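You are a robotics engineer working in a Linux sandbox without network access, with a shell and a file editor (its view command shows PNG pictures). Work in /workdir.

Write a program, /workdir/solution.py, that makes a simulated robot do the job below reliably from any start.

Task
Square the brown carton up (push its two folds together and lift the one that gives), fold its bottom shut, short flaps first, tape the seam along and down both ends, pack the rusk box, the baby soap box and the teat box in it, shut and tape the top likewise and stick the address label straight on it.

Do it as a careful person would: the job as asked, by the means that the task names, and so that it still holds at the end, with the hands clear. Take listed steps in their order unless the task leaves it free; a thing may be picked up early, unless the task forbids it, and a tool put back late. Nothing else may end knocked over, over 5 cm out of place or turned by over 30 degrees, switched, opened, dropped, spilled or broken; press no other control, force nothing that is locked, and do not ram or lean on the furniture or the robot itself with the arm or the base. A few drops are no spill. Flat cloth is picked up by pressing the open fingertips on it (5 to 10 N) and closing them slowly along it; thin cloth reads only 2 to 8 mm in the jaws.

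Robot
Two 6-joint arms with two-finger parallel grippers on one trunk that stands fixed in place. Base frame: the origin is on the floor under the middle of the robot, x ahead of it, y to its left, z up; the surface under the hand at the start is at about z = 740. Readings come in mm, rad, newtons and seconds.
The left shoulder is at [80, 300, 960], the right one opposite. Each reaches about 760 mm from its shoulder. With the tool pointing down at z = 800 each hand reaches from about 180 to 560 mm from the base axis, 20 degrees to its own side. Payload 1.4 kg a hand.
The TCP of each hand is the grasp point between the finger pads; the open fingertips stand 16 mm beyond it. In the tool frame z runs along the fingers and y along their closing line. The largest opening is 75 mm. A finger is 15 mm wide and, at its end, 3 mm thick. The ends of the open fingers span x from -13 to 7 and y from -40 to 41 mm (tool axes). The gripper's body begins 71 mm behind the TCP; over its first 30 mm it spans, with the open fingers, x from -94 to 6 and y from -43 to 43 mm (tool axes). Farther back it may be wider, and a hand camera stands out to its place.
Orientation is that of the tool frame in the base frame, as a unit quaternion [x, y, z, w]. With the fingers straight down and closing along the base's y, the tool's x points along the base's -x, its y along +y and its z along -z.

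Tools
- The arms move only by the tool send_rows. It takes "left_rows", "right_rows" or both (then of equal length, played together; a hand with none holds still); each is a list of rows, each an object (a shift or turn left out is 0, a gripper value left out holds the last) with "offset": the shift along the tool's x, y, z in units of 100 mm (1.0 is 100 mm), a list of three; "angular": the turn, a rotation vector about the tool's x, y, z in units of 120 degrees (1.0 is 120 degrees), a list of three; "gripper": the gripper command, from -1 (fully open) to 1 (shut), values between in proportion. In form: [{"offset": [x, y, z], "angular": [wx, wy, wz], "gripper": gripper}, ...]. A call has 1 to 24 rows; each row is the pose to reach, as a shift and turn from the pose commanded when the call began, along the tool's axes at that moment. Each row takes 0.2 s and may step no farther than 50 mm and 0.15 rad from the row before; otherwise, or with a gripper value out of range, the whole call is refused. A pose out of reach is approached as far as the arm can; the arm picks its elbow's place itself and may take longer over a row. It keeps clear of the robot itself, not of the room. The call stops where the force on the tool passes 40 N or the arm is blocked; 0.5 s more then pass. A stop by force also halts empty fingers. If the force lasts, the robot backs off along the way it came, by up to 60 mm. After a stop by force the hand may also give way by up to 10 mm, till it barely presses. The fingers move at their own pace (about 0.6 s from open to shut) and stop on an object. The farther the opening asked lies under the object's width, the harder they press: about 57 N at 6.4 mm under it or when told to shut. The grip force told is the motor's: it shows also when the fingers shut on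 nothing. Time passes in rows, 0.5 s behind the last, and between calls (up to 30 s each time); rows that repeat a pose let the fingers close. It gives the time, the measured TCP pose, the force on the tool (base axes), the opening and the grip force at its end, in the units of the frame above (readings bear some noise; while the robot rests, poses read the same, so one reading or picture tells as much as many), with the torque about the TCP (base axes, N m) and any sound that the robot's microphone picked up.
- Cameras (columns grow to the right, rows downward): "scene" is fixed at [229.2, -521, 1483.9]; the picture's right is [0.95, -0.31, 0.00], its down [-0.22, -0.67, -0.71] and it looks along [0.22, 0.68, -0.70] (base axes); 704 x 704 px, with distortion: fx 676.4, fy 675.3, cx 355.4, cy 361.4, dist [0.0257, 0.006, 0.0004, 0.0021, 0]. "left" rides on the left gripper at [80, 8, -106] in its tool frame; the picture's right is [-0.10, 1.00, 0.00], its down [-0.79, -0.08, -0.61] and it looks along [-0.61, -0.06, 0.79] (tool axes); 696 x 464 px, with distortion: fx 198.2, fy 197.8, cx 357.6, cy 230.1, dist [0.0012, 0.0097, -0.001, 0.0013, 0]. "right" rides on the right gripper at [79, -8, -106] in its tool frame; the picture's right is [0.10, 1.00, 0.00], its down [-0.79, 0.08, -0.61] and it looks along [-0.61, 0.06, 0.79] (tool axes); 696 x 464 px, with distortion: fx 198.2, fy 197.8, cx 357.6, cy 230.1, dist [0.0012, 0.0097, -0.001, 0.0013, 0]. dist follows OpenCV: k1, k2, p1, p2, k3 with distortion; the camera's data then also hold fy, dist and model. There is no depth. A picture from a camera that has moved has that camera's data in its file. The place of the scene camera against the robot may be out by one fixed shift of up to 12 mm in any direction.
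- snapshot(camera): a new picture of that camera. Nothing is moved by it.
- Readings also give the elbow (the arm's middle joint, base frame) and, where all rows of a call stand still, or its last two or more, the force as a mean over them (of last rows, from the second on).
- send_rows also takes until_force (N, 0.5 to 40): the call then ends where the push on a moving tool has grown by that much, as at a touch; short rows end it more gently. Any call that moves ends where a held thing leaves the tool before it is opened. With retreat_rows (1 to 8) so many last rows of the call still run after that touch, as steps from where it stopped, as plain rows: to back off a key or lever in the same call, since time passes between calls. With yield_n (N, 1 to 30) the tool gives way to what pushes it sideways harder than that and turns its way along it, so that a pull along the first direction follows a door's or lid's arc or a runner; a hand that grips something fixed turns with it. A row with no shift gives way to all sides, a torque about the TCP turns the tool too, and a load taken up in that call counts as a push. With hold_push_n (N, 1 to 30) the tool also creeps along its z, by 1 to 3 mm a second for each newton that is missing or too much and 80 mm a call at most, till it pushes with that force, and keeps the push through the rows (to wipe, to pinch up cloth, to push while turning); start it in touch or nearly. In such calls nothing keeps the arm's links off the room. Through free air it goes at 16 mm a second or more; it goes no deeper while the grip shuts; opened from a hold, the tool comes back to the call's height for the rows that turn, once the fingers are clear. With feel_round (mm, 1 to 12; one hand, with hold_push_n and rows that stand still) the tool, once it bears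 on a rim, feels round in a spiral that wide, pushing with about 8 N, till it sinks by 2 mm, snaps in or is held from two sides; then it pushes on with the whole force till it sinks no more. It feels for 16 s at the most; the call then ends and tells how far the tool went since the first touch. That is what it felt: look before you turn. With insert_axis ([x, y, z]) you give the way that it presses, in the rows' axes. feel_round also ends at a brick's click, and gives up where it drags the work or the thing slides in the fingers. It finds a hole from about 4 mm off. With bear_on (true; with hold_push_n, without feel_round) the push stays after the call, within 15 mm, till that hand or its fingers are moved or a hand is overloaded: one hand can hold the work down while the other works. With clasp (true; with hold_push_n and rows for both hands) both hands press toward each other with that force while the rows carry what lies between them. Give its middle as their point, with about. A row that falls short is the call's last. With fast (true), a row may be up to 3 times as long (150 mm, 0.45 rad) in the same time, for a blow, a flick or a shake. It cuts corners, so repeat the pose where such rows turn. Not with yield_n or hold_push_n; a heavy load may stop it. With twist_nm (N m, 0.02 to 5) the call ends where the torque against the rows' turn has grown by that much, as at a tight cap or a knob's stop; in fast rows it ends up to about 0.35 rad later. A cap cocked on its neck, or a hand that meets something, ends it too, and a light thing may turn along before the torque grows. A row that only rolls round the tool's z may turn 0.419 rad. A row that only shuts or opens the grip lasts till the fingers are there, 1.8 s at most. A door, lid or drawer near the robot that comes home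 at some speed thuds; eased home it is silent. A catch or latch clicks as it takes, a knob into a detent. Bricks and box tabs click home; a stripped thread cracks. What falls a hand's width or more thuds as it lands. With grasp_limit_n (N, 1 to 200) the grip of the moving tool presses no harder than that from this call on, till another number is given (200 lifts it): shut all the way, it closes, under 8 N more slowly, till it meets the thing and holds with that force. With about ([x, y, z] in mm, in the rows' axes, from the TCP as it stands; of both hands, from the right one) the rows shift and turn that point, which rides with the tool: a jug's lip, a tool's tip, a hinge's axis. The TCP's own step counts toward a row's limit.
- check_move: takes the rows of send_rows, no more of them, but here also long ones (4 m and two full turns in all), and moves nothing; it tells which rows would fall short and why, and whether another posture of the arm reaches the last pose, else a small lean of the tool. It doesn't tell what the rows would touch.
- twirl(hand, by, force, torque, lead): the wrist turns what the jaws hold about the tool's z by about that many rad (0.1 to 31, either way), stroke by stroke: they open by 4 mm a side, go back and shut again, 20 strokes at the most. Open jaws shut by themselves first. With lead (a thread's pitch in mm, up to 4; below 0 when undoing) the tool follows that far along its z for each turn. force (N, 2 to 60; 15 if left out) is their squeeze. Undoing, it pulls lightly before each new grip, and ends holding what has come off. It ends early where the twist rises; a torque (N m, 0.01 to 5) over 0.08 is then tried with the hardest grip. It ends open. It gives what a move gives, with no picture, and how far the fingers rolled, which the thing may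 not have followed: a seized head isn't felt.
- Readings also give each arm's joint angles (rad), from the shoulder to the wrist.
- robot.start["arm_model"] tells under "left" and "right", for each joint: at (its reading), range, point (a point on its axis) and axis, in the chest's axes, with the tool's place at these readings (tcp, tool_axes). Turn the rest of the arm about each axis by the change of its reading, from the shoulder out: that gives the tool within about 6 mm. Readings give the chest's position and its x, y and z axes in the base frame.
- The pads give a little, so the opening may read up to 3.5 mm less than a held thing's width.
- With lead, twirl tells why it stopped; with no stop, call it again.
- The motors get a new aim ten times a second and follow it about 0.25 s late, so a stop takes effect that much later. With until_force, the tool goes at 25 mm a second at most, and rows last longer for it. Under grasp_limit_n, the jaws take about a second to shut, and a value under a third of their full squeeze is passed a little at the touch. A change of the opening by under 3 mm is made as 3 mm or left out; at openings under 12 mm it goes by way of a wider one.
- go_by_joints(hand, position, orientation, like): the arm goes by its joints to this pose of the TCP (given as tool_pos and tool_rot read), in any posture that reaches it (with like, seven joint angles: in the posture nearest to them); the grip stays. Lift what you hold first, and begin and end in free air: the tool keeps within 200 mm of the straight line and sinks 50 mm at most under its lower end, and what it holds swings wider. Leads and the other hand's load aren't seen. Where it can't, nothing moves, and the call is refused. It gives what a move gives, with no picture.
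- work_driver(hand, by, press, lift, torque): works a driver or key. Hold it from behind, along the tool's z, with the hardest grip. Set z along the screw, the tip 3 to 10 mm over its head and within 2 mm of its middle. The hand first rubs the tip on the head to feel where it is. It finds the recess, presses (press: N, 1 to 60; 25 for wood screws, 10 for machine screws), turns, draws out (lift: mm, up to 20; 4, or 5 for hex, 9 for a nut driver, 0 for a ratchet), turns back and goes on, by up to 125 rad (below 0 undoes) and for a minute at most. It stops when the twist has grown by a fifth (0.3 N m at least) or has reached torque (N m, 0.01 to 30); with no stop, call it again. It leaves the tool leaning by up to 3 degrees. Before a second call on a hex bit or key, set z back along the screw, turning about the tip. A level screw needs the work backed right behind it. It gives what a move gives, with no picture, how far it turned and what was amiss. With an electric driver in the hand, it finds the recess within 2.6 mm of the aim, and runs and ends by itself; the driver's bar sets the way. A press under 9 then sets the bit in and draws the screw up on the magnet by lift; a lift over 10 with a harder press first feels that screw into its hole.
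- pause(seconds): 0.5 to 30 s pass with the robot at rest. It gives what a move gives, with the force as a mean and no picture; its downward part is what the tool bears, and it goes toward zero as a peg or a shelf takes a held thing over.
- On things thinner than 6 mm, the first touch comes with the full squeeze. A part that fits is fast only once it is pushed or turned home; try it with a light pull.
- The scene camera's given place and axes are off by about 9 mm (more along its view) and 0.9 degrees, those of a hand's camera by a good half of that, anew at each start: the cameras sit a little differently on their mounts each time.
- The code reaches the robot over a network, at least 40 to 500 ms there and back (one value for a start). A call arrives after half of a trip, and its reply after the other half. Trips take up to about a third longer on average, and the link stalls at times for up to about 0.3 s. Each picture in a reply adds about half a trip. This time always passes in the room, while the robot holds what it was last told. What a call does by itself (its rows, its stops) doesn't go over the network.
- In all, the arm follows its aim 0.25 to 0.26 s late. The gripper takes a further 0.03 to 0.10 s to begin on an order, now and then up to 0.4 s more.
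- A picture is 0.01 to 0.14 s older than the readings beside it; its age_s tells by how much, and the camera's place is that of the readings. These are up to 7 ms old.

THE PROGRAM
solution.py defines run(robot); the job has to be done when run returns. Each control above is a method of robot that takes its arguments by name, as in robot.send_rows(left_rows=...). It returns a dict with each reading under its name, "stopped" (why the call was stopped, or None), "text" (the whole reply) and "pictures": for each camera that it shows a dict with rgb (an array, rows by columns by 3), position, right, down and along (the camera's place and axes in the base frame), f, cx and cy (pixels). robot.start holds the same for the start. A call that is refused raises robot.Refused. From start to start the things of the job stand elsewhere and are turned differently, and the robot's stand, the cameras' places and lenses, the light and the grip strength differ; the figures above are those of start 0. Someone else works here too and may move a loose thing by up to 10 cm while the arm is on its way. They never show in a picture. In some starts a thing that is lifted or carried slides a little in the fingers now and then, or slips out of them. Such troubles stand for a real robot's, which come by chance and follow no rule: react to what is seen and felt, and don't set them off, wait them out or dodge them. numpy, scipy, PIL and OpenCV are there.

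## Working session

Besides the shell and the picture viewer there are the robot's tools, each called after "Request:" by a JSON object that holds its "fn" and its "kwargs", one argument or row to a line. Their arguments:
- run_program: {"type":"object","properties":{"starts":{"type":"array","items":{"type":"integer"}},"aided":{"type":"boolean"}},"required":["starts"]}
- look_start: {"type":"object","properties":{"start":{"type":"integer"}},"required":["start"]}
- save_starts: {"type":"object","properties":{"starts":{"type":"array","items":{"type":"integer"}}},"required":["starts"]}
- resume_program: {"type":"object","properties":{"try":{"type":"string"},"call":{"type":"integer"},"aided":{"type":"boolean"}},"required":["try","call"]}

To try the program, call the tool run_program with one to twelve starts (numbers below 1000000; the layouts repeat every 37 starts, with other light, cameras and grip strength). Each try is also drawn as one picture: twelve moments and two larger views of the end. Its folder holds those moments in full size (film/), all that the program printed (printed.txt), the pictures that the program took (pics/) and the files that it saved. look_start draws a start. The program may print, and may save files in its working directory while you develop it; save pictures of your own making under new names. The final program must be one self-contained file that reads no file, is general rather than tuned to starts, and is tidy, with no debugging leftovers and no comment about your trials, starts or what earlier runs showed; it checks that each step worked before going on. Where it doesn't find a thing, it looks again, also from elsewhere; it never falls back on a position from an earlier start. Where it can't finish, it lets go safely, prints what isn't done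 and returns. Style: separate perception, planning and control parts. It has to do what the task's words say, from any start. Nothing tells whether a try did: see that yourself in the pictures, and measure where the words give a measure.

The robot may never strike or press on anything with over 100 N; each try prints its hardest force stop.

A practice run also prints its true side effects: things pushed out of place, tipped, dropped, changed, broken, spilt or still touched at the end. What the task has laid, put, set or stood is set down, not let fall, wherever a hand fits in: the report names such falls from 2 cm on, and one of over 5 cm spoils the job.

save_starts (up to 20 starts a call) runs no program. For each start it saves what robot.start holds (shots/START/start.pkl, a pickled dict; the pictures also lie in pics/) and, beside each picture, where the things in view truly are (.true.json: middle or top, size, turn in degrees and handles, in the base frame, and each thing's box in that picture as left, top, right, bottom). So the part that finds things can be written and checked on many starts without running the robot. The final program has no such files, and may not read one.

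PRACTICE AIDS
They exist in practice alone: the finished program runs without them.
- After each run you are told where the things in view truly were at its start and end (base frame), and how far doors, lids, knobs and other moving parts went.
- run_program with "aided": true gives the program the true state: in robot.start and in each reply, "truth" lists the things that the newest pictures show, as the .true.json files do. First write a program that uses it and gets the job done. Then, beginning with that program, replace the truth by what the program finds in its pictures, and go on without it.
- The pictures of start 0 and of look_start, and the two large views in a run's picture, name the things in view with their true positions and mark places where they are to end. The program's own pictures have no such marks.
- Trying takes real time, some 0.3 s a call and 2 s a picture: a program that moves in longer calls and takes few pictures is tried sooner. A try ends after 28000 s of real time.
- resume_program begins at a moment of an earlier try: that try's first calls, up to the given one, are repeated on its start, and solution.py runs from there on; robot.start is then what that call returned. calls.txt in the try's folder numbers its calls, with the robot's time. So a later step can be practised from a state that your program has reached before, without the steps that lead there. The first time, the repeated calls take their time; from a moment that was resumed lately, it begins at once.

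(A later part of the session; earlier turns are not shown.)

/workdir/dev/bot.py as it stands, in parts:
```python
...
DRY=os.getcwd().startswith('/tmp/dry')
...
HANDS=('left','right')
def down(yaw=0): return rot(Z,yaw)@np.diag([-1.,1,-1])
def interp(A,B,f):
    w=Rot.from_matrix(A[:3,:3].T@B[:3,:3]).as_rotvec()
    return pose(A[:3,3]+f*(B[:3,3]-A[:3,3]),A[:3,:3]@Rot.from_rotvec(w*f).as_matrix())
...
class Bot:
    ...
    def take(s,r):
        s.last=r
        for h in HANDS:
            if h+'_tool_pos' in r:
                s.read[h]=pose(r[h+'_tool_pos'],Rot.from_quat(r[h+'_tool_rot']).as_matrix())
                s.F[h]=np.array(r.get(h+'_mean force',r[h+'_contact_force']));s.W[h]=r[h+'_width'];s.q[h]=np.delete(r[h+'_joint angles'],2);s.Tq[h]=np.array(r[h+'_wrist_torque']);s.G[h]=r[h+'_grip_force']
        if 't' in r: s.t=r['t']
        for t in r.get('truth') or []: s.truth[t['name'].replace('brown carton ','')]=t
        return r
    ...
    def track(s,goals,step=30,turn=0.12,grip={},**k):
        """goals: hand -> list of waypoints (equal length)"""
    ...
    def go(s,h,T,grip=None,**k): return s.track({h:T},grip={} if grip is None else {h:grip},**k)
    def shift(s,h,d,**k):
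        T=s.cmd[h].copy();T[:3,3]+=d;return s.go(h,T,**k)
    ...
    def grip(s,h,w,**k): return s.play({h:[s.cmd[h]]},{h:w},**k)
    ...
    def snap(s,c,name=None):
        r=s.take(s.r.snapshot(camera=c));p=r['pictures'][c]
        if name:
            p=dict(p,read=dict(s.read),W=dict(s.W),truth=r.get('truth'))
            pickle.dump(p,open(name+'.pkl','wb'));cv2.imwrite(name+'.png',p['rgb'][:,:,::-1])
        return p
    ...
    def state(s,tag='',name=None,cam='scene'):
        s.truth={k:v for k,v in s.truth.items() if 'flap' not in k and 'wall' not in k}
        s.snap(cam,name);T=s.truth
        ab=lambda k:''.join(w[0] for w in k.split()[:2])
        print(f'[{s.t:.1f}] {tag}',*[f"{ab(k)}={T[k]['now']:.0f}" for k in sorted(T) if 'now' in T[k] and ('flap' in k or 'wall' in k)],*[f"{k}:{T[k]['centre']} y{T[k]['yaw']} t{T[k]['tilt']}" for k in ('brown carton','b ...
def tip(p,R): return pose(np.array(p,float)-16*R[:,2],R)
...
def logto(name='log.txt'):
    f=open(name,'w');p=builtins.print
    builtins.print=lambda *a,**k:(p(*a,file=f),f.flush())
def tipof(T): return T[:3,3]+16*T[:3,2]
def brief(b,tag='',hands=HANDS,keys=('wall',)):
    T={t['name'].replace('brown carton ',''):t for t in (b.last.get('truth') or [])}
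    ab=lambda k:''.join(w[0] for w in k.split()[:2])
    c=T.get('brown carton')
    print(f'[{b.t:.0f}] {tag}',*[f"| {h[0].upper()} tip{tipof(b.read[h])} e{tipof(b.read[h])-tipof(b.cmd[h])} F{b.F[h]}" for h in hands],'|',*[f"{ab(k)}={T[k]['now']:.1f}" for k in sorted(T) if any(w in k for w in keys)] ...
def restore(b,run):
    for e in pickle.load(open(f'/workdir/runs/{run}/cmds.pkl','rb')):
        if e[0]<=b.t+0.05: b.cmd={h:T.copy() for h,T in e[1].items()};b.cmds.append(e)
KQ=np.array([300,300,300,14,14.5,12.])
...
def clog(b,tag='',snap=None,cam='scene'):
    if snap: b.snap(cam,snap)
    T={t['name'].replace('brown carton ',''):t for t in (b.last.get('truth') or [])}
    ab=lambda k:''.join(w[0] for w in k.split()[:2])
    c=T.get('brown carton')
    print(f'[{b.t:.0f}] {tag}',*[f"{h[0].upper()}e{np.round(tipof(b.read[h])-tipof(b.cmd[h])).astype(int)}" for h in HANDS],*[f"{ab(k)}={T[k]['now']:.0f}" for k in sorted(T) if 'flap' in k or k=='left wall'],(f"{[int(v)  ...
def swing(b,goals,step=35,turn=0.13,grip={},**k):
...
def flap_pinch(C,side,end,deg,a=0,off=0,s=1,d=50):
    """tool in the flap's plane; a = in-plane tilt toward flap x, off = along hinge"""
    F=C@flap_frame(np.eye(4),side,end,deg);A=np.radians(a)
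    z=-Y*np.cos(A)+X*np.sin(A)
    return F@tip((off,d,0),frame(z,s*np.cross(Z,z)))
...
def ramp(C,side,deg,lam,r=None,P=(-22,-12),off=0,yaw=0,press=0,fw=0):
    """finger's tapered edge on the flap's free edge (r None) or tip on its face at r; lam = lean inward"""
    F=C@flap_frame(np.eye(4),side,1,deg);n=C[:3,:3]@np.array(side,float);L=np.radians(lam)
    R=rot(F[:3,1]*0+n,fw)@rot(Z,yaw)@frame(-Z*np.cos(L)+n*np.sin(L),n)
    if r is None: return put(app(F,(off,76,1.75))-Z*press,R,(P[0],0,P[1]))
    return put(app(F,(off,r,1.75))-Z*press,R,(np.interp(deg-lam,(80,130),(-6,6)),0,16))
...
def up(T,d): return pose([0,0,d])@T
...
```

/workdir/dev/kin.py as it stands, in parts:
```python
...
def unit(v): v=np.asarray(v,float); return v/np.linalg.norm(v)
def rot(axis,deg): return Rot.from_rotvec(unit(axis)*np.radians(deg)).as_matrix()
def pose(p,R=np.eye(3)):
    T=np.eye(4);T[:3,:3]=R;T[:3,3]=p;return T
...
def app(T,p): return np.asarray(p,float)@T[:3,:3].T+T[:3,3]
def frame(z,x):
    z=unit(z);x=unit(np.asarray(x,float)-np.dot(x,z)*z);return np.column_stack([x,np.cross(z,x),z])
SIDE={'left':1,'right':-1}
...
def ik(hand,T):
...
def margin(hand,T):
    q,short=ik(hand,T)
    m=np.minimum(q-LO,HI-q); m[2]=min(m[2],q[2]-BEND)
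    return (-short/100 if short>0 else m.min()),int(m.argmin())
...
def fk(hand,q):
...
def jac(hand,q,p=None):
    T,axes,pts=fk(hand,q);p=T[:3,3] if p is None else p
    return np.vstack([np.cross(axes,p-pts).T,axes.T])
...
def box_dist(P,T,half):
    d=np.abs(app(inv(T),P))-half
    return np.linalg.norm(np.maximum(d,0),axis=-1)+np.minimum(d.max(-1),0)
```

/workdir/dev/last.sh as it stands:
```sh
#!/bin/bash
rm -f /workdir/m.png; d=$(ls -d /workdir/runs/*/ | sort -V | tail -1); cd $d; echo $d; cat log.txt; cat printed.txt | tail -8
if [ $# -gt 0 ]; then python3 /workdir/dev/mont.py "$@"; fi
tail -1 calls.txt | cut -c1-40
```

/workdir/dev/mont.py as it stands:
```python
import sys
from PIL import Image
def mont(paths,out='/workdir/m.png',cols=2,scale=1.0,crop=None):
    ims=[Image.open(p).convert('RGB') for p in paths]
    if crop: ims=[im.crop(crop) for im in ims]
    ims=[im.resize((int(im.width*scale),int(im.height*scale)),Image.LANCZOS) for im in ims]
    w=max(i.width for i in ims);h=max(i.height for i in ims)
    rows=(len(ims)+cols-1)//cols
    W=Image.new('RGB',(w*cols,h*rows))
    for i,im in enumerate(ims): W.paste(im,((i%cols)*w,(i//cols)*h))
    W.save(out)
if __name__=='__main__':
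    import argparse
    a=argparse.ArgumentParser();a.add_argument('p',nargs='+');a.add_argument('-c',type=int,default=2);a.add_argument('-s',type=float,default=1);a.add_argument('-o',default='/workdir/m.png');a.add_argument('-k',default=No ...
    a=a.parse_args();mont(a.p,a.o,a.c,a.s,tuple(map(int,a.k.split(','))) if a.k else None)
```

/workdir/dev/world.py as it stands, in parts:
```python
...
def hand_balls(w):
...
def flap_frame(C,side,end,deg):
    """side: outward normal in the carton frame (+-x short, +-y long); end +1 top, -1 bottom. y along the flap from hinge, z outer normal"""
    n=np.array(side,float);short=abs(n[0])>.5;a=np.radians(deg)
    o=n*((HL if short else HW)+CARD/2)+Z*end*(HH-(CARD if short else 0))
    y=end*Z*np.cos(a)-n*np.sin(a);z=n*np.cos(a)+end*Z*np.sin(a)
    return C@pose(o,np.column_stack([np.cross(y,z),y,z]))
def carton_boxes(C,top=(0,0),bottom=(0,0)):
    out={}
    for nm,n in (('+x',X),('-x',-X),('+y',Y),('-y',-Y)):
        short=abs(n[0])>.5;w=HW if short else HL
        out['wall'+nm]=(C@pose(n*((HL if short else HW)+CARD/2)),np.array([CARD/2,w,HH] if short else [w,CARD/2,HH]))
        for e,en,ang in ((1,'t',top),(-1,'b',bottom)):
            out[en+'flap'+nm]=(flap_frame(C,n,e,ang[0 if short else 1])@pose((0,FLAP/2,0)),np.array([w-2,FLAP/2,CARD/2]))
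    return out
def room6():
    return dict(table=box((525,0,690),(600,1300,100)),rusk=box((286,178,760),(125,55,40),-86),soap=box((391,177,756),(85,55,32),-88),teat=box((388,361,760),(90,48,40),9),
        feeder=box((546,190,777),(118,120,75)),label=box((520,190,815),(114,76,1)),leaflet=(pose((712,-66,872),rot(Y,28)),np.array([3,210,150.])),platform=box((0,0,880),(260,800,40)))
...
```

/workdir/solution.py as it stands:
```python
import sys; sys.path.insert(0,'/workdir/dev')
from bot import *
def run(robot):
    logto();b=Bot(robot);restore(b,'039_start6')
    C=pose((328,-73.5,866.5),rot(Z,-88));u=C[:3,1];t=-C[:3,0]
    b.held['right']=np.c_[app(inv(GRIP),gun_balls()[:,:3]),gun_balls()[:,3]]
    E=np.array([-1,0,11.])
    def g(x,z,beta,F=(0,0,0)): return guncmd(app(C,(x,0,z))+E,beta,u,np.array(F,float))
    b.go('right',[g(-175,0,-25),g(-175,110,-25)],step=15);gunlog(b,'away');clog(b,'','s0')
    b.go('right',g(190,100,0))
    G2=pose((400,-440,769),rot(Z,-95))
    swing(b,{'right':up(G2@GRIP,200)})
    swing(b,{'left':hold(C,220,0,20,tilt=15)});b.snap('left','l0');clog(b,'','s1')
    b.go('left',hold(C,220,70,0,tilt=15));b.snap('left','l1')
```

```bash
cd /workdir; cat runs/033_start6/solution.py; cat runs/033_start6/log.txt; cat > /tmp/s3.py <<'EOF'
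import sys; sys.path.insert(0,'/workdir/dev')
from bot import *
seq=[(-8,-10,None),(8,-12,None),(22,-15,None),(45,-22,55),(65,-25,52),(90,-30,52),(125,-28,54),(150,-20,55),(168,-14,55)]
for W in ((455,-55),(430,-55),(430,-20)):
 for psi in (120,135):
  for zc in (866.5,797):
    C=pose((*W,zc),rot(Z,psi-180))
    for h,side in (('right',X),('left',-X)):
        best=[]
        for fw in (0,10,20,30,40):
          for yaw in (0,-15,-30,15):
            s=-1 if h=='right' else 1
            m=[margin(h,ramp(C,side,d,l,r,P=(-38,-18),fw=s*fw,yaw=yaw)) for d,l,r in seq];i=int(np.argmin([a[0] for a in m]))
            best.append((round(float(m[i][0]),2),m[i][1],i,fw,yaw))
        print(W,psi,zc,h,[b for b in best if b[0]>.12][:4], max(best))
EOF
python3 /tmp/s3.py
```

```text
import sys; sys.path.insert(0,'/workdir/dev')
from bot import *
SIDES={'left':-X,'right':X}
def both(C,a,l,r=None,fw=0,yaw=0,press=0,up=0):
    return {h:pose([0,0,up])@ramp(C,SIDES[h],a,l,r,P=(-38,-18),yaw=-SIDE[h]*yaw,fw=-SIDE[h]*fw,press=press) for h in HANDS}
def run(robot):
    logto();b=Bot(robot);restore(b,'028_start6')
    C=pose((368,-35,866.5),rot(Z,-93))
    swing(b,{'right':tip((450,-210,1010),frame((0.1,0.8,-0.6),-Y))},grip={'right':0})
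    b.obst.update(carton_boxes(C));del b.obst['tflap+x'],b.obst['tflap-x']
    swing(b,both(C,-25,-15,up=10))
    clog(b,'ready','s0')
    for i,(a,l,r,p) in enumerate(((-8,-10,None,0),(8,-12,None,2),(22,-15,None,2),(45,-22,55,0),(65,-25,52,0),(90,-30,52,0),(125,-28,54,0),(150,-20,55,0),(168,-14,55,0),(140,-23,55,0),(100,-30,55,0),(60,-25,55,0))):
        b.track(both(C,a,l,r,press=p),step=5,turn=.05);clog(b,a,f's{i+1}' if i in (1,2,3,5,8) else None)
    b.track(both(C,0,-25,85));clog(b,'wait','s9')
[136] ready Le[ 1  2 -1] Re[0 1 1] bb=-15 fb=1 lb=0 lt=1 lw=81 rb=-0 rt=-0 [292, -22, 866] y-91 t90
[139] -8 Le[0 0 0] Re[1 1 1] bb=-15 fb=1 ft=1 lb=0 lt=1 lw=81 rb=-0 rt=-0 [292, -22, 866] y-91 t90
[141] 8 Le[-1  4  1] Re[ 0 -2  2] bb=-15 fb=1 ft=1 lb=5 lt=1 lw=81 rb=3 rt=-0 [292, -23, 866] y-91 t90
[143] 22 Le[-2 10  2] Re[ 1 -5  2] bb=-15 fb=0 ft=1 lb=16 lt=1 lw=81 rb=15 rt=-0 [293, -23, 866] y-91 t90
[146] 45 Le[-2 18 -1] Re[ -5 -15  -2] bb=-15 fb=-0 ft=1 lb=25 lt=1 lw=84 rb=25 rt=-0 [291, -27, 866] y-91 t90
[148] 65 Le[-2 21  1] Re[ -6 -17  -1] bb=-15 fb=-3 ft=-0 lb=47 lt=1 lw=84 rb=51 rt=-0 [293, -27, 866] y-91 t90
[150] 90 Le[ 3 25  7] Re[ -1 -22   5] bb=-17 bt=5 fb=-9 lb=67 lt=1 lw=84 rb=75 rt=-0 [299, -27, 866] y-91 t90
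STOP stopped in row 6 (right hand): the force on the tool passed its limit at 42 N (the readings are from after the stop); the commanded pose is now the measured one
[153] 125 Le[0 0 0] Re[0 0 0] bb=-16 bt=19 fb=-3 ft=-13 lb=69 lt=2 lw=86 rb=82 rt=-0 [318, -31, 865] y-91 t91
[156] 150 Le[-5 -9 -4] Re[-2 12 -3] bb=-16 fb=-1 ft=-4 lb=146 lt=1 lw=88 rb=147 rt=-1 [305, -31, 866] y-92 t90
[158] 168 Le[ -7 -10  -7] Re[-1 14 -5] bt=9 fb=-1 ft=-4 lb=161 lt=1 lw=88 rb=160 rt=-1 [305, -31, 866] y-92 t90
[160] 140 Le[-7 -4 -8] Re[-4  7 -7] bb=-16 fb=-1 ft=-4 lb=144 lt=1 lw=88 rb=144 rt=-1 [305, -31, 866] y-92 t90
[163] 100 Le[-6 -1 -9] Re[-2  4 -7] bb=-16 fb=-1 ft=-4 lb=113 lt=1 lw=88 rb=111 rt=-1 [305, -31, 866] y-92 t90
[166] 60 Le[-7 -2 -8] Re[-3  3 -6] bb=-16 fb=-1 ft=-4 lb=94 lt=1 lw=87 rb=95 rt=-1 [304, -31, 866] y-92 t90
[167] wait Le[ -4   1 -10] Re[-2  2 -8] bb=-16 fb=-1 ft=-4 lb=94 lt=1 lw=87 rb=95 rt=-1 [304, -31, 866] y-92 t90
(455, -55) 120 866.5 right [] (-0.15, 3, 0, 0, -30)
(455, -55) 120 866.5 left [(0.32, 3, 0, 0, 0), (0.29, 3, 0, 0, -15), (0.23, 3, 1, 0, -30), (0.34, 3, 0, 0, 15)] (0.34, 3, 0, 0, 15)
(455, -55) 120 797 right [(0.15, 3, 0, 0, -15), (0.23, 3, 0, 0, -30)] (0.23, 3, 0, 0, -30)
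(455, -55) 120 797 left [(0.59, 3, 0, 0, 0), (0.56, 3, 0, 0, -15), (0.5, 3, 1, 0, -30), (0.61, 3, 0, 0, 15)] (0.61, 3, 0, 0, 15)
(455, -55) 135 866.5 right [] (-0.31, 3, 0, 0, -30)
(455, -55) 135 866.5 left [(0.36, 3, 0, 0, 0), (0.35, 3, 0, 0, -15), (0.32, 3, 0, 0, -30), (0.35, 3, 0, 0, 15)] (0.36, 3, 0, 0, 0)
(455, -55) 135 797 right [] (-0.03, 3, 0, 0, -30)
(455, -55) 135 797 left [(0.62, 3, 0, 0, 0), (0.61, 3, 0, 0, -15), (0.58, 3, 0, 0, -30), (0.62, 3, 0, 0, 15)] (0.62, 3, 0, 0, 15)
(430, -55) 120 866.5 right [] (0.03, 3, 0, 0, -30)
(430, -55) 120 866.5 left [(0.36, 3, 0, 0, 0), (0.33, 3, 0, 0, -15), (0.28, 3, 1, 0, -30), (0.38, 3, 0, 0, 15)] (0.38, 3, 0, 0, 15)
(430, -55) 120 797 right [(0.17, 3, 3, 0, 0), (0.25, 3, 0, 0, -15), (0.33, 3, 0, 0, -30)] (0.33, 3, 0, 0, -30)
(430, -55) 120 797 left [(0.63, 3, 0, 0, 0), (0.6, 3, 0, 0, -15), (0.55, 3, 1, 0, -30), (0.64, 3, 0, 0, 15)] (0.64, 3, 0, 0, 15)
(430, -55) 135 866.5 right [] (-0.09, 3, 0, 0, -30)
(430, -55) 135 866.5 left [(0.39, 3, 0, 0, 0), (0.38, 3, 0, 0, -15), (0.35, 3, 0, 0, -30), (0.38, 3, 0, 0, 15)] (0.39, 3, 0, 0, 0)
(430, -55) 135 797 right [] (0.12, 3, 0, 0, -30)
(430, -55) 135 797 left [(0.65, 3, 0, 0, 0), (0.64, 3, 0, 0, -15), (0.62, 3, 0, 0, -30), (0.65, 3, 0, 0, 15)] (0.65, 3, 0, 0, 15)
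(430, -20) 120 866.5 right [] (-0.0, 3, 0, 0, -30)
(430, -20) 120 866.5 left [(0.38, 3, 0, 0, 0), (0.35, 3, 0, 0, -15), (0.3, 3, 0, 0, -30), (0.4, 3, 0, 0, 15)] (0.4, 3, 0, 0, 15)
(430, -20) 120 797 right [(0.15, 3, 0, 0, 0), (0.23, 3, 0, 0, -15), (0.31, 3, 0, 0, -30)] (0.31, 3, 0, 0, -30)
(430, -20) 120 797 left [(0.65, 3, 0, 0, 0), (0.61, 3, 0, 0, -15), (0.57, 3, 0, 0, -30), (0.67, 3, 0, 0, 15)] (0.67, 3, 0, 0, 15)
(430, -20) 135 866.5 right [] (-0.19, 3, 2, 0, -30)
(430, -20) 135 866.5 left [(0.41, 3, 0, 0, 0), (0.4, 3, 0, 0, -15), (0.37, 3, 0, 0, -30), (0.41, 3, 0, 0, 15)] (0.41, 3, 0, 0, 15)
(430, -20) 135 797 right [] (0.06, 3, 0, 0, -30)
(430, -20) 135 797 left [(0.68, 3, 0, 0, 0), (0.67, 3, 0, 0, -15), (0.64, 3, 0, 0, -30), (0.68, 3, 0, 0, 15)] (0.68, 3, 0, 0, 15)
```

```bash
cd /workdir; sed -i "s/s=-1 if h=='right' else 1/s=1 if h=='right' else -1/; s/((455,-55),(430,-55),(430,-20))/((455,-55),)/; s/(120,135)/(90,105,120,135)/" /tmp/s3.py; python3 /tmp/s3.py
```

```text
(455, -55) 90 866.5 right [(0.16, 3, 0, 0, 0), (0.23, 3, 0, 0, -15), (0.28, 3, 0, 0, -30), (0.42, 3, 0, 10, 0)] (0.84, 2, 6, 30, -15)
(455, -55) 90 866.5 left [(0.15, 3, 0, 0, 15), (0.37, 3, 0, 10, 0), (0.28, 3, 1, 10, -15), (0.16, 3, 3, 10, -30)] (0.96, 5, 0, 40, 0)
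(455, -55) 90 797 right [(0.43, 3, 0, 0, 0), (0.49, 3, 0, 0, -15), (0.55, 3, 0, 0, -30), (0.36, 3, 1, 0, 15)] (0.91, 2, 6, 20, -15)
(455, -55) 90 797 left [(0.37, 3, 0, 0, 0), (0.29, 3, 1, 0, -15), (0.13, 3, 3, 0, -30), (0.43, 3, 0, 0, 15)] (1.0, 2, 6, 30, 15)
(455, -55) 105 866.5 right [(0.14, 3, 0, 0, -30), (0.3, 3, 0, 10, 0), (0.37, 3, 0, 10, -15), (0.44, 3, 0, 10, -30)] (0.87, 2, 6, 30, -30)
(455, -55) 105 866.5 left [(0.24, 3, 0, 0, 0), (0.17, 3, 1, 0, -15), (0.28, 3, 0, 0, 15), (0.43, 3, 0, 10, 0)] (1.0, 3, 0, 40, 0)
(455, -55) 105 797 right [(0.28, 3, 0, 0, 0), (0.35, 3, 0, 0, -15), (0.42, 3, 0, 0, -30), (0.14, 3, 3, 0, 15)] (0.96, 2, 6, 20, -30)
(455, -55) 105 797 left [(0.51, 3, 0, 0, 0), (0.45, 3, 1, 0, -15), (0.37, 3, 1, 0, -30), (0.55, 3, 0, 0, 15)] (1.07, 2, 6, 30, 0)
(455, -55) 120 866.5 right [(0.19, 3, 0, 10, -15), (0.27, 3, 0, 10, -30), (0.19, 5, 0, 20, 0), (0.46, 5, 0, 20, -15)] (0.76, 5, 0, 40, -30)
(455, -55) 120 866.5 left [(0.32, 3, 0, 0, 0), (0.29, 3, 0, 0, -15), (0.23, 3, 1, 0, -30), (0.34, 3, 0, 0, 15)] (0.77, 3, 0, 40, 15)
(455, -55) 120 797 right [(0.15, 3, 0, 0, -15), (0.23, 3, 0, 0, -30), (0.2, 5, 0, 10, 0), (0.47, 5, 0, 10, -15)] (0.76, 2, 6, 40, -30)
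(455, -55) 120 797 left [(0.59, 3, 0, 0, 0), (0.56, 3, 0, 0, -15), (0.5, 3, 1, 0, -30), (0.61, 3, 0, 0, 15)] (0.95, 4, 0, 40, -15)
(455, -55) 135 866.5 right [(0.2, 5, 5, 20, -15), (0.37, 3, 0, 20, -30), (0.18, 5, 5, 30, -15), (0.49, 5, 0, 30, -30)] (0.52, 5, 0, 40, -30)
(455, -55) 135 866.5 left [(0.36, 3, 0, 0, 0), (0.35, 3, 0, 0, -15), (0.32, 3, 0, 0, -30), (0.35, 3, 0, 0, 15)] (0.39, 3, 0, 30, 0)
(455, -55) 135 797 right [(0.21, 5, 0, 10, -15), (0.33, 3, 0, 10, -30), (0.2, 5, 5, 20, -15), (0.48, 5, 0, 20, -30)] (0.52, 5, 0, 40, -30)
(455, -55) 135 797 left [(0.62, 3, 0, 0, 0), (0.61, 3, 0, 0, -15), (0.58, 3, 0, 0, -30), (0.62, 3, 0, 0, 15)] (0.65, 3, 0, 30, 0)
```

```bash
cd /workdir
cat > dev/steps.py <<'EOF'
from bot import *
W=(455,-55)
CAP=np.array([6,6,5,2.2,2.2,1.0])/KQ
def Cat(x,y,psi,z=866.5): return pose((x,y,z),rot(Z,psi-180))
def truthC(b,C):
    if DRY: return C
    b.state_quiet() if False else None
    b.truth={k:v for k,v in b.truth.items() if 'wall' not in k and k!='brown carton'};b.snap('scene');T=b.truth
    if not ('left wall' in T and 'right wall' in T): b.snap('left');b.snap('right');T=b.truth
    a,c=[np.array(T[k]['centre']) for k in ('left wall','right wall')];d=unit((c-a)*[1,1,0])
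    if d@C[:3,0]<0: d=-d
    return pose(((a+c)/2)*[1,1,0]+Z*C[2,3],frame(Z,d))
def servo(b,goals,loads=None,step=6,turn=.06,gain=.8,grip={},**k):
    """one call to the goals (hand -> true pose or list); joint bias integrates the error"""
    if not hasattr(b,'bias'): b.bias={h:np.zeros(6) for h in HANDS}
    cmd={}
    for h,Ts in goals.items():
        Ts=Ts if isinstance(Ts,list) else [Ts];out=[]
        for T in Ts:
            q=ik(h,T)[0]
            if margin(h,T)[0]<0: raise RuntimeError(f'out of reach servo {h} {margin(h,T)}')
            ff=sum(jac(h,q,np.asarray(p,float))[:3].T@np.asarray(F,float)/1000 for F,p in loads[h])/KQ if loads and h in loads else 0
            out.append(fk(h,q+np.clip(ff+b.bias[h],-CAP,CAP))[0])
        cmd[h]=out
    r=b.track(cmd,step=step,turn=turn,grip=grip,**k);b.err={}
    for h,Ts in goals.items():
        T=Ts[-1] if isinstance(Ts,list) else Ts;b.err[h]=tipof(b.read[h])-tipof(T)
        if not DRY: b.bias[h]=np.clip(b.bias[h]+gain*(ik(h,T)[0]-ik(h,b.read[h])[0]),-CAP,CAP)
    return r
def unbias(b,*hs):
    for h in hs or HANDS:
        if hasattr(b,'bias'): b.bias[h]=np.zeros(6)
def force(b,h):
    q=ik(h,b.read[h])[0];J=jac(h,q,tipof(b.read[h]))[:3].T/1000;tau=(ik(h,b.cmd[h])[0]-q)*KQ;w=1/np.array([1,1,1,.15,.15,.15])
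    return np.linalg.lstsq(J*w[:,None],tau*w,rcond=None)[0]
def slog(b,tag='',snap=None,cam='scene'):
    if snap: b.snap(cam,snap)
    T={t['name'].replace('brown carton ',''):t for t in (b.last.get('truth') or [])}
    ab=lambda k:''.join(w[0] for w in k.split()[:2]);c=T.get('brown carton');i=lambda v:str(np.round(v).astype(int).tolist()).replace(' ','')
    print(f'[{b.t:.0f}] {tag}',*[f"{h[0].upper()}e{i(e)}F{i(force(b,h))}" for h,e in getattr(b,'err',{}).items()],*[f"{ab(k)}={T[k]['now']:.0f}" for k in sorted(T) if 'flap' in k or k=='left wall'],(f"{i(c['centre'])} y{c['yaw']:.0f} t{c['tilt']}" if c else ''),*[l for l in b.last['text'].split('\n') if l.startswith('heard')])
def near_pinch(C,deg=0,off=0):
    return flap_pinch(C,-Y,1,deg,-15,off,1,50)
def carry(b,C,C2,deg=0):
    P=near_pinch(C,deg);swing(b,{'right':up(P,45)},grip={'right':50});b.go('right',P,step=12);b.grip('right',0);clog(b,'pinched')
    P2=near_pinch(C2,deg);b.go('right',[up(P,6),up(P2,6),P2],step=10,turn=.06);b.grip('right',50);b.go('right',up(P2,45),step=15);clog(b,'carried')
ENDS={'left':-X,'right':X}
def short_pose(C,h,a,l,r,press=0): return ramp(C,ENDS[h],a,l,r,P=(-38,-18),fw=-SIDE[h]*10,press=press,off=SIDE[h]*-8)
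def short_flaps(b,C,amax,snaps=()):
    swing(b,{h:up(short_pose(C,h,-25,-15,None),10) for h in HANDS},grip={h:0 for h in HANDS});unbias(b)
    seq=[(-8,-10,None,0),(8,-12,None,2),(22,-15,None,2),(45,-22,58,0),(65,-25,55,0),(90,-30,55,0),(112,-29,55,0),(135,-26,55,0),(150,-20,55,0),(165,-15,55,0)]
    seq=[s for s in seq if s[0]<=amax]
    for a,l,r,p in seq:
        G={h:short_pose(C,h,a,l,r,p) for h in HANDS}
        L={h:[(-(C@flap_frame(np.eye(4),ENDS[h],1,a))[:3,2]*np.interp(a,(0,20,90,160),(0,2.5,4,5)),tipof(G[h]))] for h in HANDS}
        servo(b,G,L);slog(b,a,f'a{a}' if a in snaps else None)
    unbias(b)
    b.track({h:[short_pose(C,h,a,l,r) for a,l,r,p in seq[-2:2:-2]]+[short_pose(C,h,0,-25,85)] for h in HANDS},step=8,turn=.08);clog(b,'short done','short')
def aimed(p,tilt,az,roll=0):
    d=rot(Z,az)@X;z=-Z*np.cos(np.radians(tilt))+d*np.sin(np.radians(tilt));return tip(p,rot(z,roll)@frame(z,-d))
SIDES={'left':Y,'right':-Y}
def long_pose(C,h,a,r=58,out=0,s=0):
    F=C@flap_frame(np.eye(4),SIDES[h],1,a);p=app(F,(0,r,3+out))-C[:3,0]*s
    return aimed(p,45,-85,-25) if h=='left' else aimed(p,40,45)
def long_flaps(b,C,snaps=()):
    swing(b,{h:[up(long_pose(C,h,0,58,30),40),long_pose(C,h,0,58,20)] for h in HANDS},grip={h:0 for h in HANDS});unbias(b)
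    for a in (0,12,25,40,55,70,85):
        G={h:long_pose(C,h,a) for h in HANDS}
        L={h:[(-(C@flap_frame(np.eye(4),SIDES[h],1,a))[:3,2]*np.interp(a,(0,20,90),(0,4,6)),tipof(G[h]))] for h in HANDS}
        servo(b,G,L);slog(b,a,f'b{a}' if a in snaps else None)
EOF
cat > solution.py <<'EOF'
import sys; sys.path.insert(0,'/workdir/dev')
from steps import *
def run(robot):
    logto();b=Bot(robot);restore(b,'028_start6')
    C=Cat(368,-35,88)
    swing(b,{'right':tip((450,-210,1010),frame((0.1,0.8,-0.6),-Y))},grip={'right':50})
    C2=Cat(*W,102);carry(b,C,C2);C=truthC(b,C2);print(C[:3,3],C[:3,0])
    b.obst.update(carton_boxes(C));del b.obst['tflap+x'],b.obst['tflap-x']
    short_flaps(b,C,135,(22,90,135))
    C=truthC(b,C);print(C[:3,3],C[:3,0]);b.obst=room6();b.go('left',pose((330,250,1000),down(0)))
    C2=Cat(*W,140);carry(b,C,C2);C=truthC(b,C2);print(C[:3,3],C[:3,0])
    long_flaps(b,C,(12,40,85))
EOF
python3 dev/dry.py 028_start6 80
```

```text
    try: runpy.run_path('/workdir/solution.py')['run'](f);P('dry ok t',round(f.t),'lowest margin',round(f.low,3))
  File "/workdir/solution.py", line 7, in run
    if m[i][0]<0: raise RuntimeError(f'out of reach {h} {i} {m[i]} {p[i][:3,3]} {np.degrees(ik(h,p[i])[0])}')
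RuntimeError: out of reach right 2 (np.float64(-0.01502610632801904), 3) [ 380.8  -75.  1027.5] [ 35.   28.2  56.9  88.9  76.2 -66.3]
```

```bash
cd /workdir; sed -i 's/flap_pinch(C,-Y,1,deg,-15,off,1,50)/flap_pinch(C,-Y,1,deg,-35,off,1,50)/; s/up(P,45)/up(P,40)/; s/up(P2,45)/up(P2,40)/' dev/steps.py; python3 dev/dry.py 028_start6 80
```

```text
line 9 m0.19 {'r:tflap-y': 1}
line 9 m0.61 {'l:wall-x': -1, 'l:tflap-y': 7, 'r:wall+x': 4, 'r:tflap-y': 9}
line 9 m0.12 {'l:wall-x': 5, 'l:tflap-y': 9, 'r:wall+x': 9, 'r:tflap-y': 10}
    try: runpy.run_path('/workdir/solution.py')['run'](f);P('dry ok t',round(f.t),'lowest margin',round(f.low,3))
  File "/workdir/solution.py", line 11, in run
    if m[i][0]<0: raise RuntimeError(f'out of reach {h} {i} {m[i]} {p[i][:3,3]} {np.degrees(ik(h,p[i])[0])}')
RuntimeError: out of reach right 12 (np.float64(-0.4108523790829133), 3) [ 412.7 -119.7  986.1] [  19.6   44.4   43.5  111.5   60.3 -125.6]
```

```bash
cd /workdir; cat > /tmp/s4.py <<'EOF'
import sys; sys.path.insert(0,'/workdir/dev')
from steps import *
import itertools
for h,side in (('right',-Y),('left',-Y),('left',Y),('right',Y)):
  R=[]
  for a,s,off in itertools.product(range(-60,61,10),(1,-1),(-80,-40,0,40,80)):
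    m=min(margin(h,up(flap_pinch(Cat(*W,psi,zc),side,1,0,a,off,s,55),dz))[0] for psi in (98,120,140) for zc in (866.5,797) for dz in (0,35))
    R.append((round(float(m),2),a,s,off))
  R.sort(reverse=True);print(h,side,R[:6])
EOF
python3 /tmp/s4.py
```

```text
right [-0. -1. -0.] [(-0.09, -10, 1, -80), (-0.1, 0, -1, -40), (-0.11, 0, 1, 40), (-0.11, -10, -1, -80), (-0.12, 0, 1, -40), (-0.13, -10, 1, -40)]
left [-0. -1. -0.] [(0.99, 60, -1, 80), (0.94, 60, -1, 40), (0.93, 50, -1, 0), (0.91, 50, -1, 40), (0.91, 50, -1, -40), (0.88, 60, -1, 0)]
left [0. 1. 0.] [(0.69, -60, 1, 0), (0.67, -60, 1, 40), (0.63, -60, 1, 80), (0.46, -50, 1, 80), (0.46, -60, 1, -40), (0.44, -50, 1, 40)]
right [0. 1. 0.] [(-0.82, 10, 1, 80), (-0.82, -10, -1, -80), (-0.85, 30, -1, 80), (-0.85, 20, 1, 80), (-0.85, -30, 1, -80), (-0.86, -20, -1, -80)]
```

```bash
cd /workdir; python3 - <<'EOF'
s=open('dev/steps.py').read()
a=s.index('def near_pinch');e=s.index("ENDS={")
s=s[:a]+'''def near_pinch(C,deg=0,off=0):
    return flap_pinch(C,-Y,1,deg,40,off,-1,50)
def carry(b,C,C2,deg=0):
    h='left';P=near_pinch(C,deg);swing(b,{h:up(P,50)},grip={h:50});b.go(h,P,step=12);b.grip(h,0);clog(b,'pinched')
    P2=near_pinch(C2,deg);b.go(h,[up(P,6),up(P2,6),P2],step=10,turn=.06);b.grip(h,50);b.go(h,up(P2,50),step=15);clog(b,'carried')
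'''+s[e:]
s=s.replace('off=SIDE[h]*-8','off=SIDE[h]*-14')
open('dev/steps.py','w').write(s)
EOF
cat > solution.py <<'EOF'
import sys; sys.path.insert(0,'/workdir/dev')
from steps import *
def run(robot):
    logto();b=Bot(robot);restore(b,'028_start6')
    C=Cat(368,-35,88)
    swing(b,{'right':tip((450,-280,1010),frame((0.3,0.5,-0.7),-Y))},grip={'right':50})
    C2=Cat(*W,102);carry(b,C,C2);C=truthC(b,C2);print(C[:3,3],C[:3,0])
    b.obst.update(carton_boxes(C));del b.obst['tflap+x'],b.obst['tflap-x']
    b.shift('left',[-40,130,0])
    short_flaps(b,C,135,(22,90,135))
    C=truthC(b,C);print(C[:3,3],C[:3,0]);b.obst=room6();swing(b,{'right':aimed((400,-280,1000),30,30)})
    C2=Cat(*W,140);carry(b,C,C2);C=truthC(b,C2);print(C[:3,3],C[:3,0])
    b.shift('left',[70,120,0])
    long_flaps(b,C,(12,40,85))
EOF
python3 dev/dry.py 028_start6 80
```

```text
line 10 m0.59 {'l:wall-x': -1, 'r:wall+x': 4}
line 10 m0.11 {'l:wall-x': 5, 'r:wall+x': 9}
    try: runpy.run_path('/workdir/solution.py')['run'](f);P('dry ok t',round(f.t),'lowest margin',round(f.low,3))
  File "/workdir/solution.py", line 14, in run
    if margin(h,g[min(j,len(g)-1)])[0]<0: raise RuntimeError(f'out of reach goal {h} {j} {margin(h,g[min(j,len(g)-1)])}')
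RuntimeError: out of reach goal left 0 (np.float64(-0.1915112225010745), 2)
```

```bash
cd /workdir; cat > /tmp/s5.py <<'EOF'
import sys; sys.path.insert(0,'/workdir/dev')
from steps import *
import itertools
HB=hand_balls(0);HB=HB[HB[:,2]<0]
for psi in (135,142):
 for h in HANDS:
  for s in (0,40):
    R=[]
    for tilt,az,roll in itertools.product((25,35,45,55,65),range(-120,-39,10) if h=='left' else range(0,81,10),range(-60,61,30)):
        m=9;cl=99
        for zc in (866.5,797):
          C=Cat(*W,psi,zc)
          for a,out,dz in ((0,20,0),(0,0,0),(40,0,0),(88,0,0)):
            F=C@flap_frame(np.eye(4),SIDES[h],1,a);T=aimed(app(F,(0,58,3+out))-C[:3,0]*s+Z*dz,tilt,az,roll);m=min(m,margin(h,T)[0])
            if out==0: cl=min(cl,(box_dist(app(T,HB[:,:3]),F@pose((0,38,0)),np.array([108,38,1.75]))-HB[:,3]).min())
        if cl>0: R.append((round(float(m),2),round(cl),tilt,az,roll))
    R.sort(reverse=True);print(psi,h,s,R[:7])
EOF
python3 /tmp/s5.py
```

```text
135 left 0 [(1.07, 1, 55, -40, -30), (1.06, 4, 55, -60, 30), (1.06, 0, 45, -40, -60), (1.01, 1, 45, -40, -30), (1.0, 1, 45, -50, 30), (0.94, 1, 45, -40, 60), (0.92, 5, 45, -60, 30)]
135 left 40 [(1.07, 1, 45, -40, -30), (1.06, 1, 45, -50, 30), (1.02, 0, 45, -40, -60), (0.98, 5, 45, -60, 30), (0.93, 1, 45, -40, 60), (0.92, 1, 45, -60, 0), (0.91, 1, 45, -60, -60)]
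135 right 0 [(0.88, 14, 35, 30, 30), (0.88, 11, 35, 30, -30), (0.87, 15, 35, 30, 0), (0.87, 13, 35, 40, 60), (0.87, 13, 35, 20, 30), (0.87, 12, 35, 40, -30), (0.87, 11, 35, 20, -30)]
135 right 40 [(0.87, 7, 45, 70, 60), (0.86, 15, 35, 40, 0), (0.86, 15, 35, 30, 0), (0.86, 13, 35, 40, 30), (0.86, 11, 45, 70, 30), (0.86, 11, 35, 50, 60), (0.86, 11, 35, 30, -30)]
142 left 0 [(1.08, 1, 55, -40, 0), (1.07, 0, 55, -50, -60), (1.06, 0, 55, -40, 30), (1.05, 5, 55, -60, 30), (1.05, 2, 55, -50, 30), (1.02, 4, 55, -60, 0), (1.02, 3, 45, -50, 30)]
142 left 40 [(1.08, 1, 45, -40, 0), (1.06, 3, 45, -50, 30), (1.0, 9, 45, -60, 30), (0.97, 1, 55, -60, -30), (0.95, 4, 55, -60, 0), (0.94, 4, 45, -60, 0), (0.94, 2, 45, -60, -60)]
142 right 0 [(0.9, 13, 45, 60, 60), (0.89, 13, 45, 60, 30), (0.88, 14, 35, 30, 30), (0.88, 11, 35, 30, -30), (0.88, 11, 35, 20, 30), (0.87, 15, 35, 30, 0), (0.87, 13, 35, 40, 60)]
142 right 40 [(0.87, 10, 45, 70, 60), (0.86, 15, 35, 40, 0), (0.86, 15, 35, 30, 0), (0.86, 14, 35, 40, 30), (0.86, 11, 45, 70, 30), (0.85, 15, 35, 20, 0), (0.85, 11, 35, 20, -30)]
```

```bash
cd /workdir; sed -i "s/return aimed(p,45,-85,-25) if h=='left' else aimed(p,40,45)/return aimed(p,45,-68,15) if h=='left' else aimed(p,38,42)/; s/def long_pose(C,h,a,r=58,out=0,s=0)/def long_pose(C,h,a,r=58,out=0,s=20)/; s/up(long_pose(C,h,0,58,30),40)/up(long_pose(C,h,0,58,40),20)/" dev/steps.py; python3 dev/dry.py 028_start6 80
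```

```text
line 10 m0.59 {'l:wall-x': -1, 'r:wall+x': 4}
line 10 m0.11 {'l:wall-x': 5, 'r:wall+x': 9}
line 14 m0.89 {'arms': 4}
line 14 m0.91 {'arms': -8}
line 14 m0.95 {'arms': -10}
line 14 m1.00 {'arms': -9}
line 14 m1.05 {'arms': -9}
dry ok t 199 lowest margin 0.106
```

```bash
cd /workdir; sed -i "s/return aimed(p,45,-68,15) if h=='left' else aimed(p,38,42)/return aimed(p,50,-68,0) if h=='left' else aimed(p,48,45)/" dev/steps.py; python3 dev/dry.py 028_start6 80
```

```text
line 10 m0.59 {'l:wall-x': -1, 'r:wall+x': 4}
line 10 m0.11 {'l:wall-x': 5, 'r:wall+x': 9}
line 14 m1.01 {'arms': 3}
line 14 m1.00 {'arms': -6}
line 14 m0.97 {'arms': -8}
dry ok t 199 lowest margin 0.106
```

Request:
{"fn": "resume_program", "kwargs": {
  "try": "028_start6",
  "call": 80,
  "aided": true
}}

```text
start 6: the program ran to its end; ended at 212 s after 44 calls; force stops 2, the hardest at 45 N; side effects: carton back bottom is still touched; carton front bottom is still touched; picture: runs/041_start6/film.png
truly, at the start (base frame, mm): brown carton middle [386.0, -45.0, 742.0], turned -90.0 degrees; rusk box middle [286.0, 178.0, 760.0], turned -86.0 degrees; brown carton inside top [341.0, -45.0, 818.0], turned -90.0 degrees; baby soap box middle [391.0, 177.0, 756.0], turned -88.0 degrees; teat box middle [388.0, 361.0, 760.0], turned -171.0 degrees; address label middle [520.0, 190.0, 815.0], turned -90.0 degrees; brown carton left bottom flap middle [301.0, -10.0, 748.0], turned to 0.0 degrees (shut 90.0, open 0.0); brown carton front bottom flap middle [297.0, -45.0, 742.0], turned to 0.0 degrees (shut 90.0, open 0.0); brown carton left wall middle [386.0, -10.0, 748.0], turned to 2.0 degrees (shut 90.0, open 0.0); brown carton back bottom flap middle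 [297.0, -195.0, 751.0], turned to 0.0 degrees (shut 90.0, open 0.0); brown carton back wall middle [386.0, -195.0, 751.0], turned to 178.0 degrees (shut 90.0, open 0.0); brown carton left top flap middle [471.0, -10.0, 748.0], turned to 0.0 degrees (shut 90.0, open 0.0); brown carton right bottom flap middle [301.0, -230.0, 744.0], turned to -0.0 degrees (shut 90.0, open 0.0); brown carton front top flap middle [475.0, -45.0, 742.0], turned to 0.0 degrees (shut 90.0, open 0.0); brown carton right wall middle [386.0, -230.0, 744.0], turned to 2.0 degrees (shut 90.0, open 0.0); label feeder middle [546.0, 190.0, 777.0], turned -90.0 degrees
truly, at the end (base frame, mm): brown carton middle [420.0, -112.0, 866.0], turned -46.0 degrees; rusk box middle [286.0, 178.0, 760.0], turned -86.0 degrees; brown carton inside top [476.0, -59.0, 911.0], turned -46.0 degrees; baby soap box middle [391.0, 177.0, 756.0], turned -88.0 degrees; teat box middle [388.0, 361.0, 760.0], turned -171.0 degrees; address label middle [520.0, 190.0, 815.0], turned -90.0 degrees; brown carton back bottom flap middle [527.0, -11.0, 955.0], turned to 10.1 degrees (shut 90.0, open 0.0); brown carton front bottom flap middle [425.0, -108.0, 955.0], turned to 8.9 degrees (shut 90.0, open 0.0); brown carton left bottom flap middle [424.0, -5.0, 924.0], turned to 73.5 degrees (shut 90.0, open 0.0); brown carton back wall middle [532.0, -7.0, 866.0], turned to 90.2 degrees (shut 90.0, open 0.0); brown carton left wall middle [399.0, 22.0, 866.0], turned to 89.7 degrees (shut 90.0, open 0.0); brown carton right bottom flap middle [528.0, -114.0, 923.0], turned to 75.4 degrees (shut 90.0, open 0.0); brown carton front top flap middle [420.0, -113.0, 778.0], turned to -1.4 degrees (shut 90.0, open 0.0);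 brown carton right wall middle [553.0, -140.0, 866.0], turned to 89.8 degrees (shut 90.0, open 0.0); brown carton left top flap middle [400.0, 21.0, 782.0], turned to 1.1 degrees (shut 90.0, open 0.0); brown carton back top flap middle [531.0, -7.0, 778.0], turned to 1.1 degrees (shut 90.0, open 0.0)
truly, parts that move: brown carton left bottom flap turns from 90 (shut) to 0 (open) degrees: 0 at the start, -1.4 to 134.9 on the way, 73.5 at the end; brown carton front bottom flap turns from 90 (shut) to 0 (open) degrees: 0 at the start, -3 to 9.3 on the way, 8.9 at the end; brown carton left wall turns from 90 (shut) to 0 (open) degrees: 2 at the start, 2 to 135 on the way, 89.7 at the end; brown carton back bottom flap turns from 90 (shut) to 0 (open) degrees: 0 at the start, -36.4 to 10.7 on the way, 10.1 at the end; brown carton back wall turns from 90 (shut) to 0 (open) degrees: 178 at the start, 45 to 178 on the way, 90.2 at the end; brown carton left top flap turns from 90 (shut) to 0 (open) degrees: 0 at the start, 0 to 7.4 on the way, 1.1 at the end; brown carton right bottom flap turns from 90 (shut) to 0 (open) degrees: -0 at the start, -0 to 137.5 on the way, 75.4 at the end; brown carton front top flap turns from 90 (shut) to 0 (open) degrees: 0 at the start, -1.5 to 2.2 on the way, -1.4 at the end
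```

```bash
cd /workdir; dev/last.sh a22.png a90.png a135.png short.png b12.png b40.png b85.png -c 4 -s 0.75 -k 230,130,660,560
```

```text
/workdir/runs/041_start6/
[140] pinched Le[-1  0  0] Re[ 0  1 -1] bb=-15 bt=-0 fb=1 ft=1 lb=-1 lt=1 lw=81 rb=-0 [267, -111, 866] y-73 t90
[147] carried Le[1 0 1] Re[ 0  1 -1] bb=-15 bt=-0 fb=1 lb=-1 lt=1 lw=81 rb=-0 rt=-0 [267, -111, 866] y-73 t90
[ 343.5 -100.   866.5] [ 0.3 -1.   0. ]
[153] -8 Le[0,-1,1]F[1,0,-2] Re[0,2,0]F[0,0,0] bb=-15 bt=-0 fb=1 lb=-1 lt=1 lw=81 rb=-0 rt=-0 [267,-111,866] y-73 t90
[155] 8 Le[0,0,1]F[1,-1,-3] Re[2,-1,1]F[0,1,-1] bb=-15 bt=-0 fb=1 lb=7 lt=1 lw=81 rb=6 rt=-0 [267,-111,866] y-73 t90
[157] 22 Le[-2,0,1]F[2,-2,-6] Re[4,1,1]F[-2,2,-2] bb=-15 bt=0 fb=-0 lb=21 lt=1 lw=81 rb=21 rt=-0 [267,-111,866] y-74 t90
[160] 45 Le[-4,19,-5]F[2,-7,-4] Re[-2,-14,-4]F[-2,7,-1] bb=-15 bt=0 fb=-1 lb=32 lt=1 lw=85 rb=28 rt=-0 [262,-112,866] y-74 t90
[162] 65 Le[-3,12,-4]F[1,-8,-4] Re[-3,-3,0]F[-1,7,-3] bb=-15 bt=0 fb=-3 lb=64 lt=1 lw=86 rb=63 rt=-0 [262,-115,866] y-74 t90
[163] 90 Le[2,-11,3]F[0,-3,-3] Re[-2,4,1]F[0,3,-3] bb=-15 bt=1 fb=-2 lb=92 lt=1 lw=87 rb=94 rt=-0 [264,-119,866] y-74 t90
[166] 112 Le[1,-9,4]F[0,0,-4] Re[-1,7,2]F[1,-1,-4] bb=-15 bt=1 fb=-2 lb=109 lt=1 lw=87 rb=111 rt=-0 [264,-119,866] y-74 t90
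[168] 135 Le[-1,-3,1]F[0,2,-4] Re[-1,1,0]F[1,-2,-3] bb=-15 bt=1 fb=-2 lb=135 lt=1 lw=87 rb=138 rt=-0 [264,-119,866] y-74 t90
[174] short done Le[ 1  1 -1] Re[-1  0  0] bb=-15 bt=1 fb=-2 lb=73 lt=1 lw=87 rb=74 rt=-0 [264, -119, 866] y-74 t90
[ 338.5 -101.   866.5] [ 0.3 -1.   0. ]
[183] pinched Le[0 1 1] Re[0 1 0] bb=-15 fb=-2 ft=1 lb=73 lt=1 lw=87 rb=74 rt=-0 [268, -118, 866] y-74 t90
[191] carried Le[-1 -1  0] Re[0 1 0] bb=-15 fb=-2 ft=1 lb=73 lt=1 lw=87 rb=74 rt=-0 [403, -111, 866] y-41 t90
[457.  -56.5 866.5] [ 0.8 -0.7  0. ]
[197] 0 Le[4,3,0]F[-1,-1,0] Re[-4,-1,-3]F[1,1,1] bb=-8 bt=1 fb=3 ft=1 lb=73 lt=1 lw=88 rt=-0 [401,-119,867] y-42 t90
[199] 12 Le[1,0,0]F[-2,-3,-1] Re[-2,-1,-2]F[3,3,0] bb=10 bt=1 fb=9 ft=1 lb=73 lt=1 lw=90 rb=74 [407,-115,866] y-42 t90
[201] 25 Le[12,7,1]F[-6,-7,-3] Re[-10,-9,-10]F[7,7,-3] bb=10 bt=2 fb=9 ft=0 lb=73 lt=1 lw=90 rb=74 [409,-114,866] y-43 t90
[203] 40 Le[24,11,7]F[-10,-11,-6] Re[-21,-16,-20]F[10,11,-3] bb=10 bt=1 fb=9 ft=1 lb=74 lt=1 lw=90 rb=75 [411,-114,866] y-45 t90
[206] 55 Le[32,12,14]F[-13,-17,-12] Re[-32,-23,-27]F[17,17,-6] bb=11 bt=-0 fb=8 ft=2 lb=74 lt=1 lw=90 rb=75 [412,-116,866] y-46 t90
STOP stopped in row 5 (left hand): the force on the tool passed its limit at 45 N (the readings are from after the stop); the commanded pose is now the measured one
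[207] 70 Le[56,23,30]F[0,0,0] Re[-48,-36,-26]F[0,0,0] bb=10 bt=0 fb=8 ft=0 lb=74 lt=1 lw=90 rb=76 [413,-118,866] y-46 t90
STOP stopped in row 17 (right hand): the force on the tool passed its limit at 40 N (the readings are from after the stop); the commanded pose is now the measured one
[212] 85 Le[69,28,51]F[0,0,0] Re[-46,-34,-18]F[0,0,0] bb=10 bt=1 fb=9 ft=-1 lb=74 lt=1 lw=90 rb=75 [420,-112,866] y-46 t90
124 212.0 s snapshot
```

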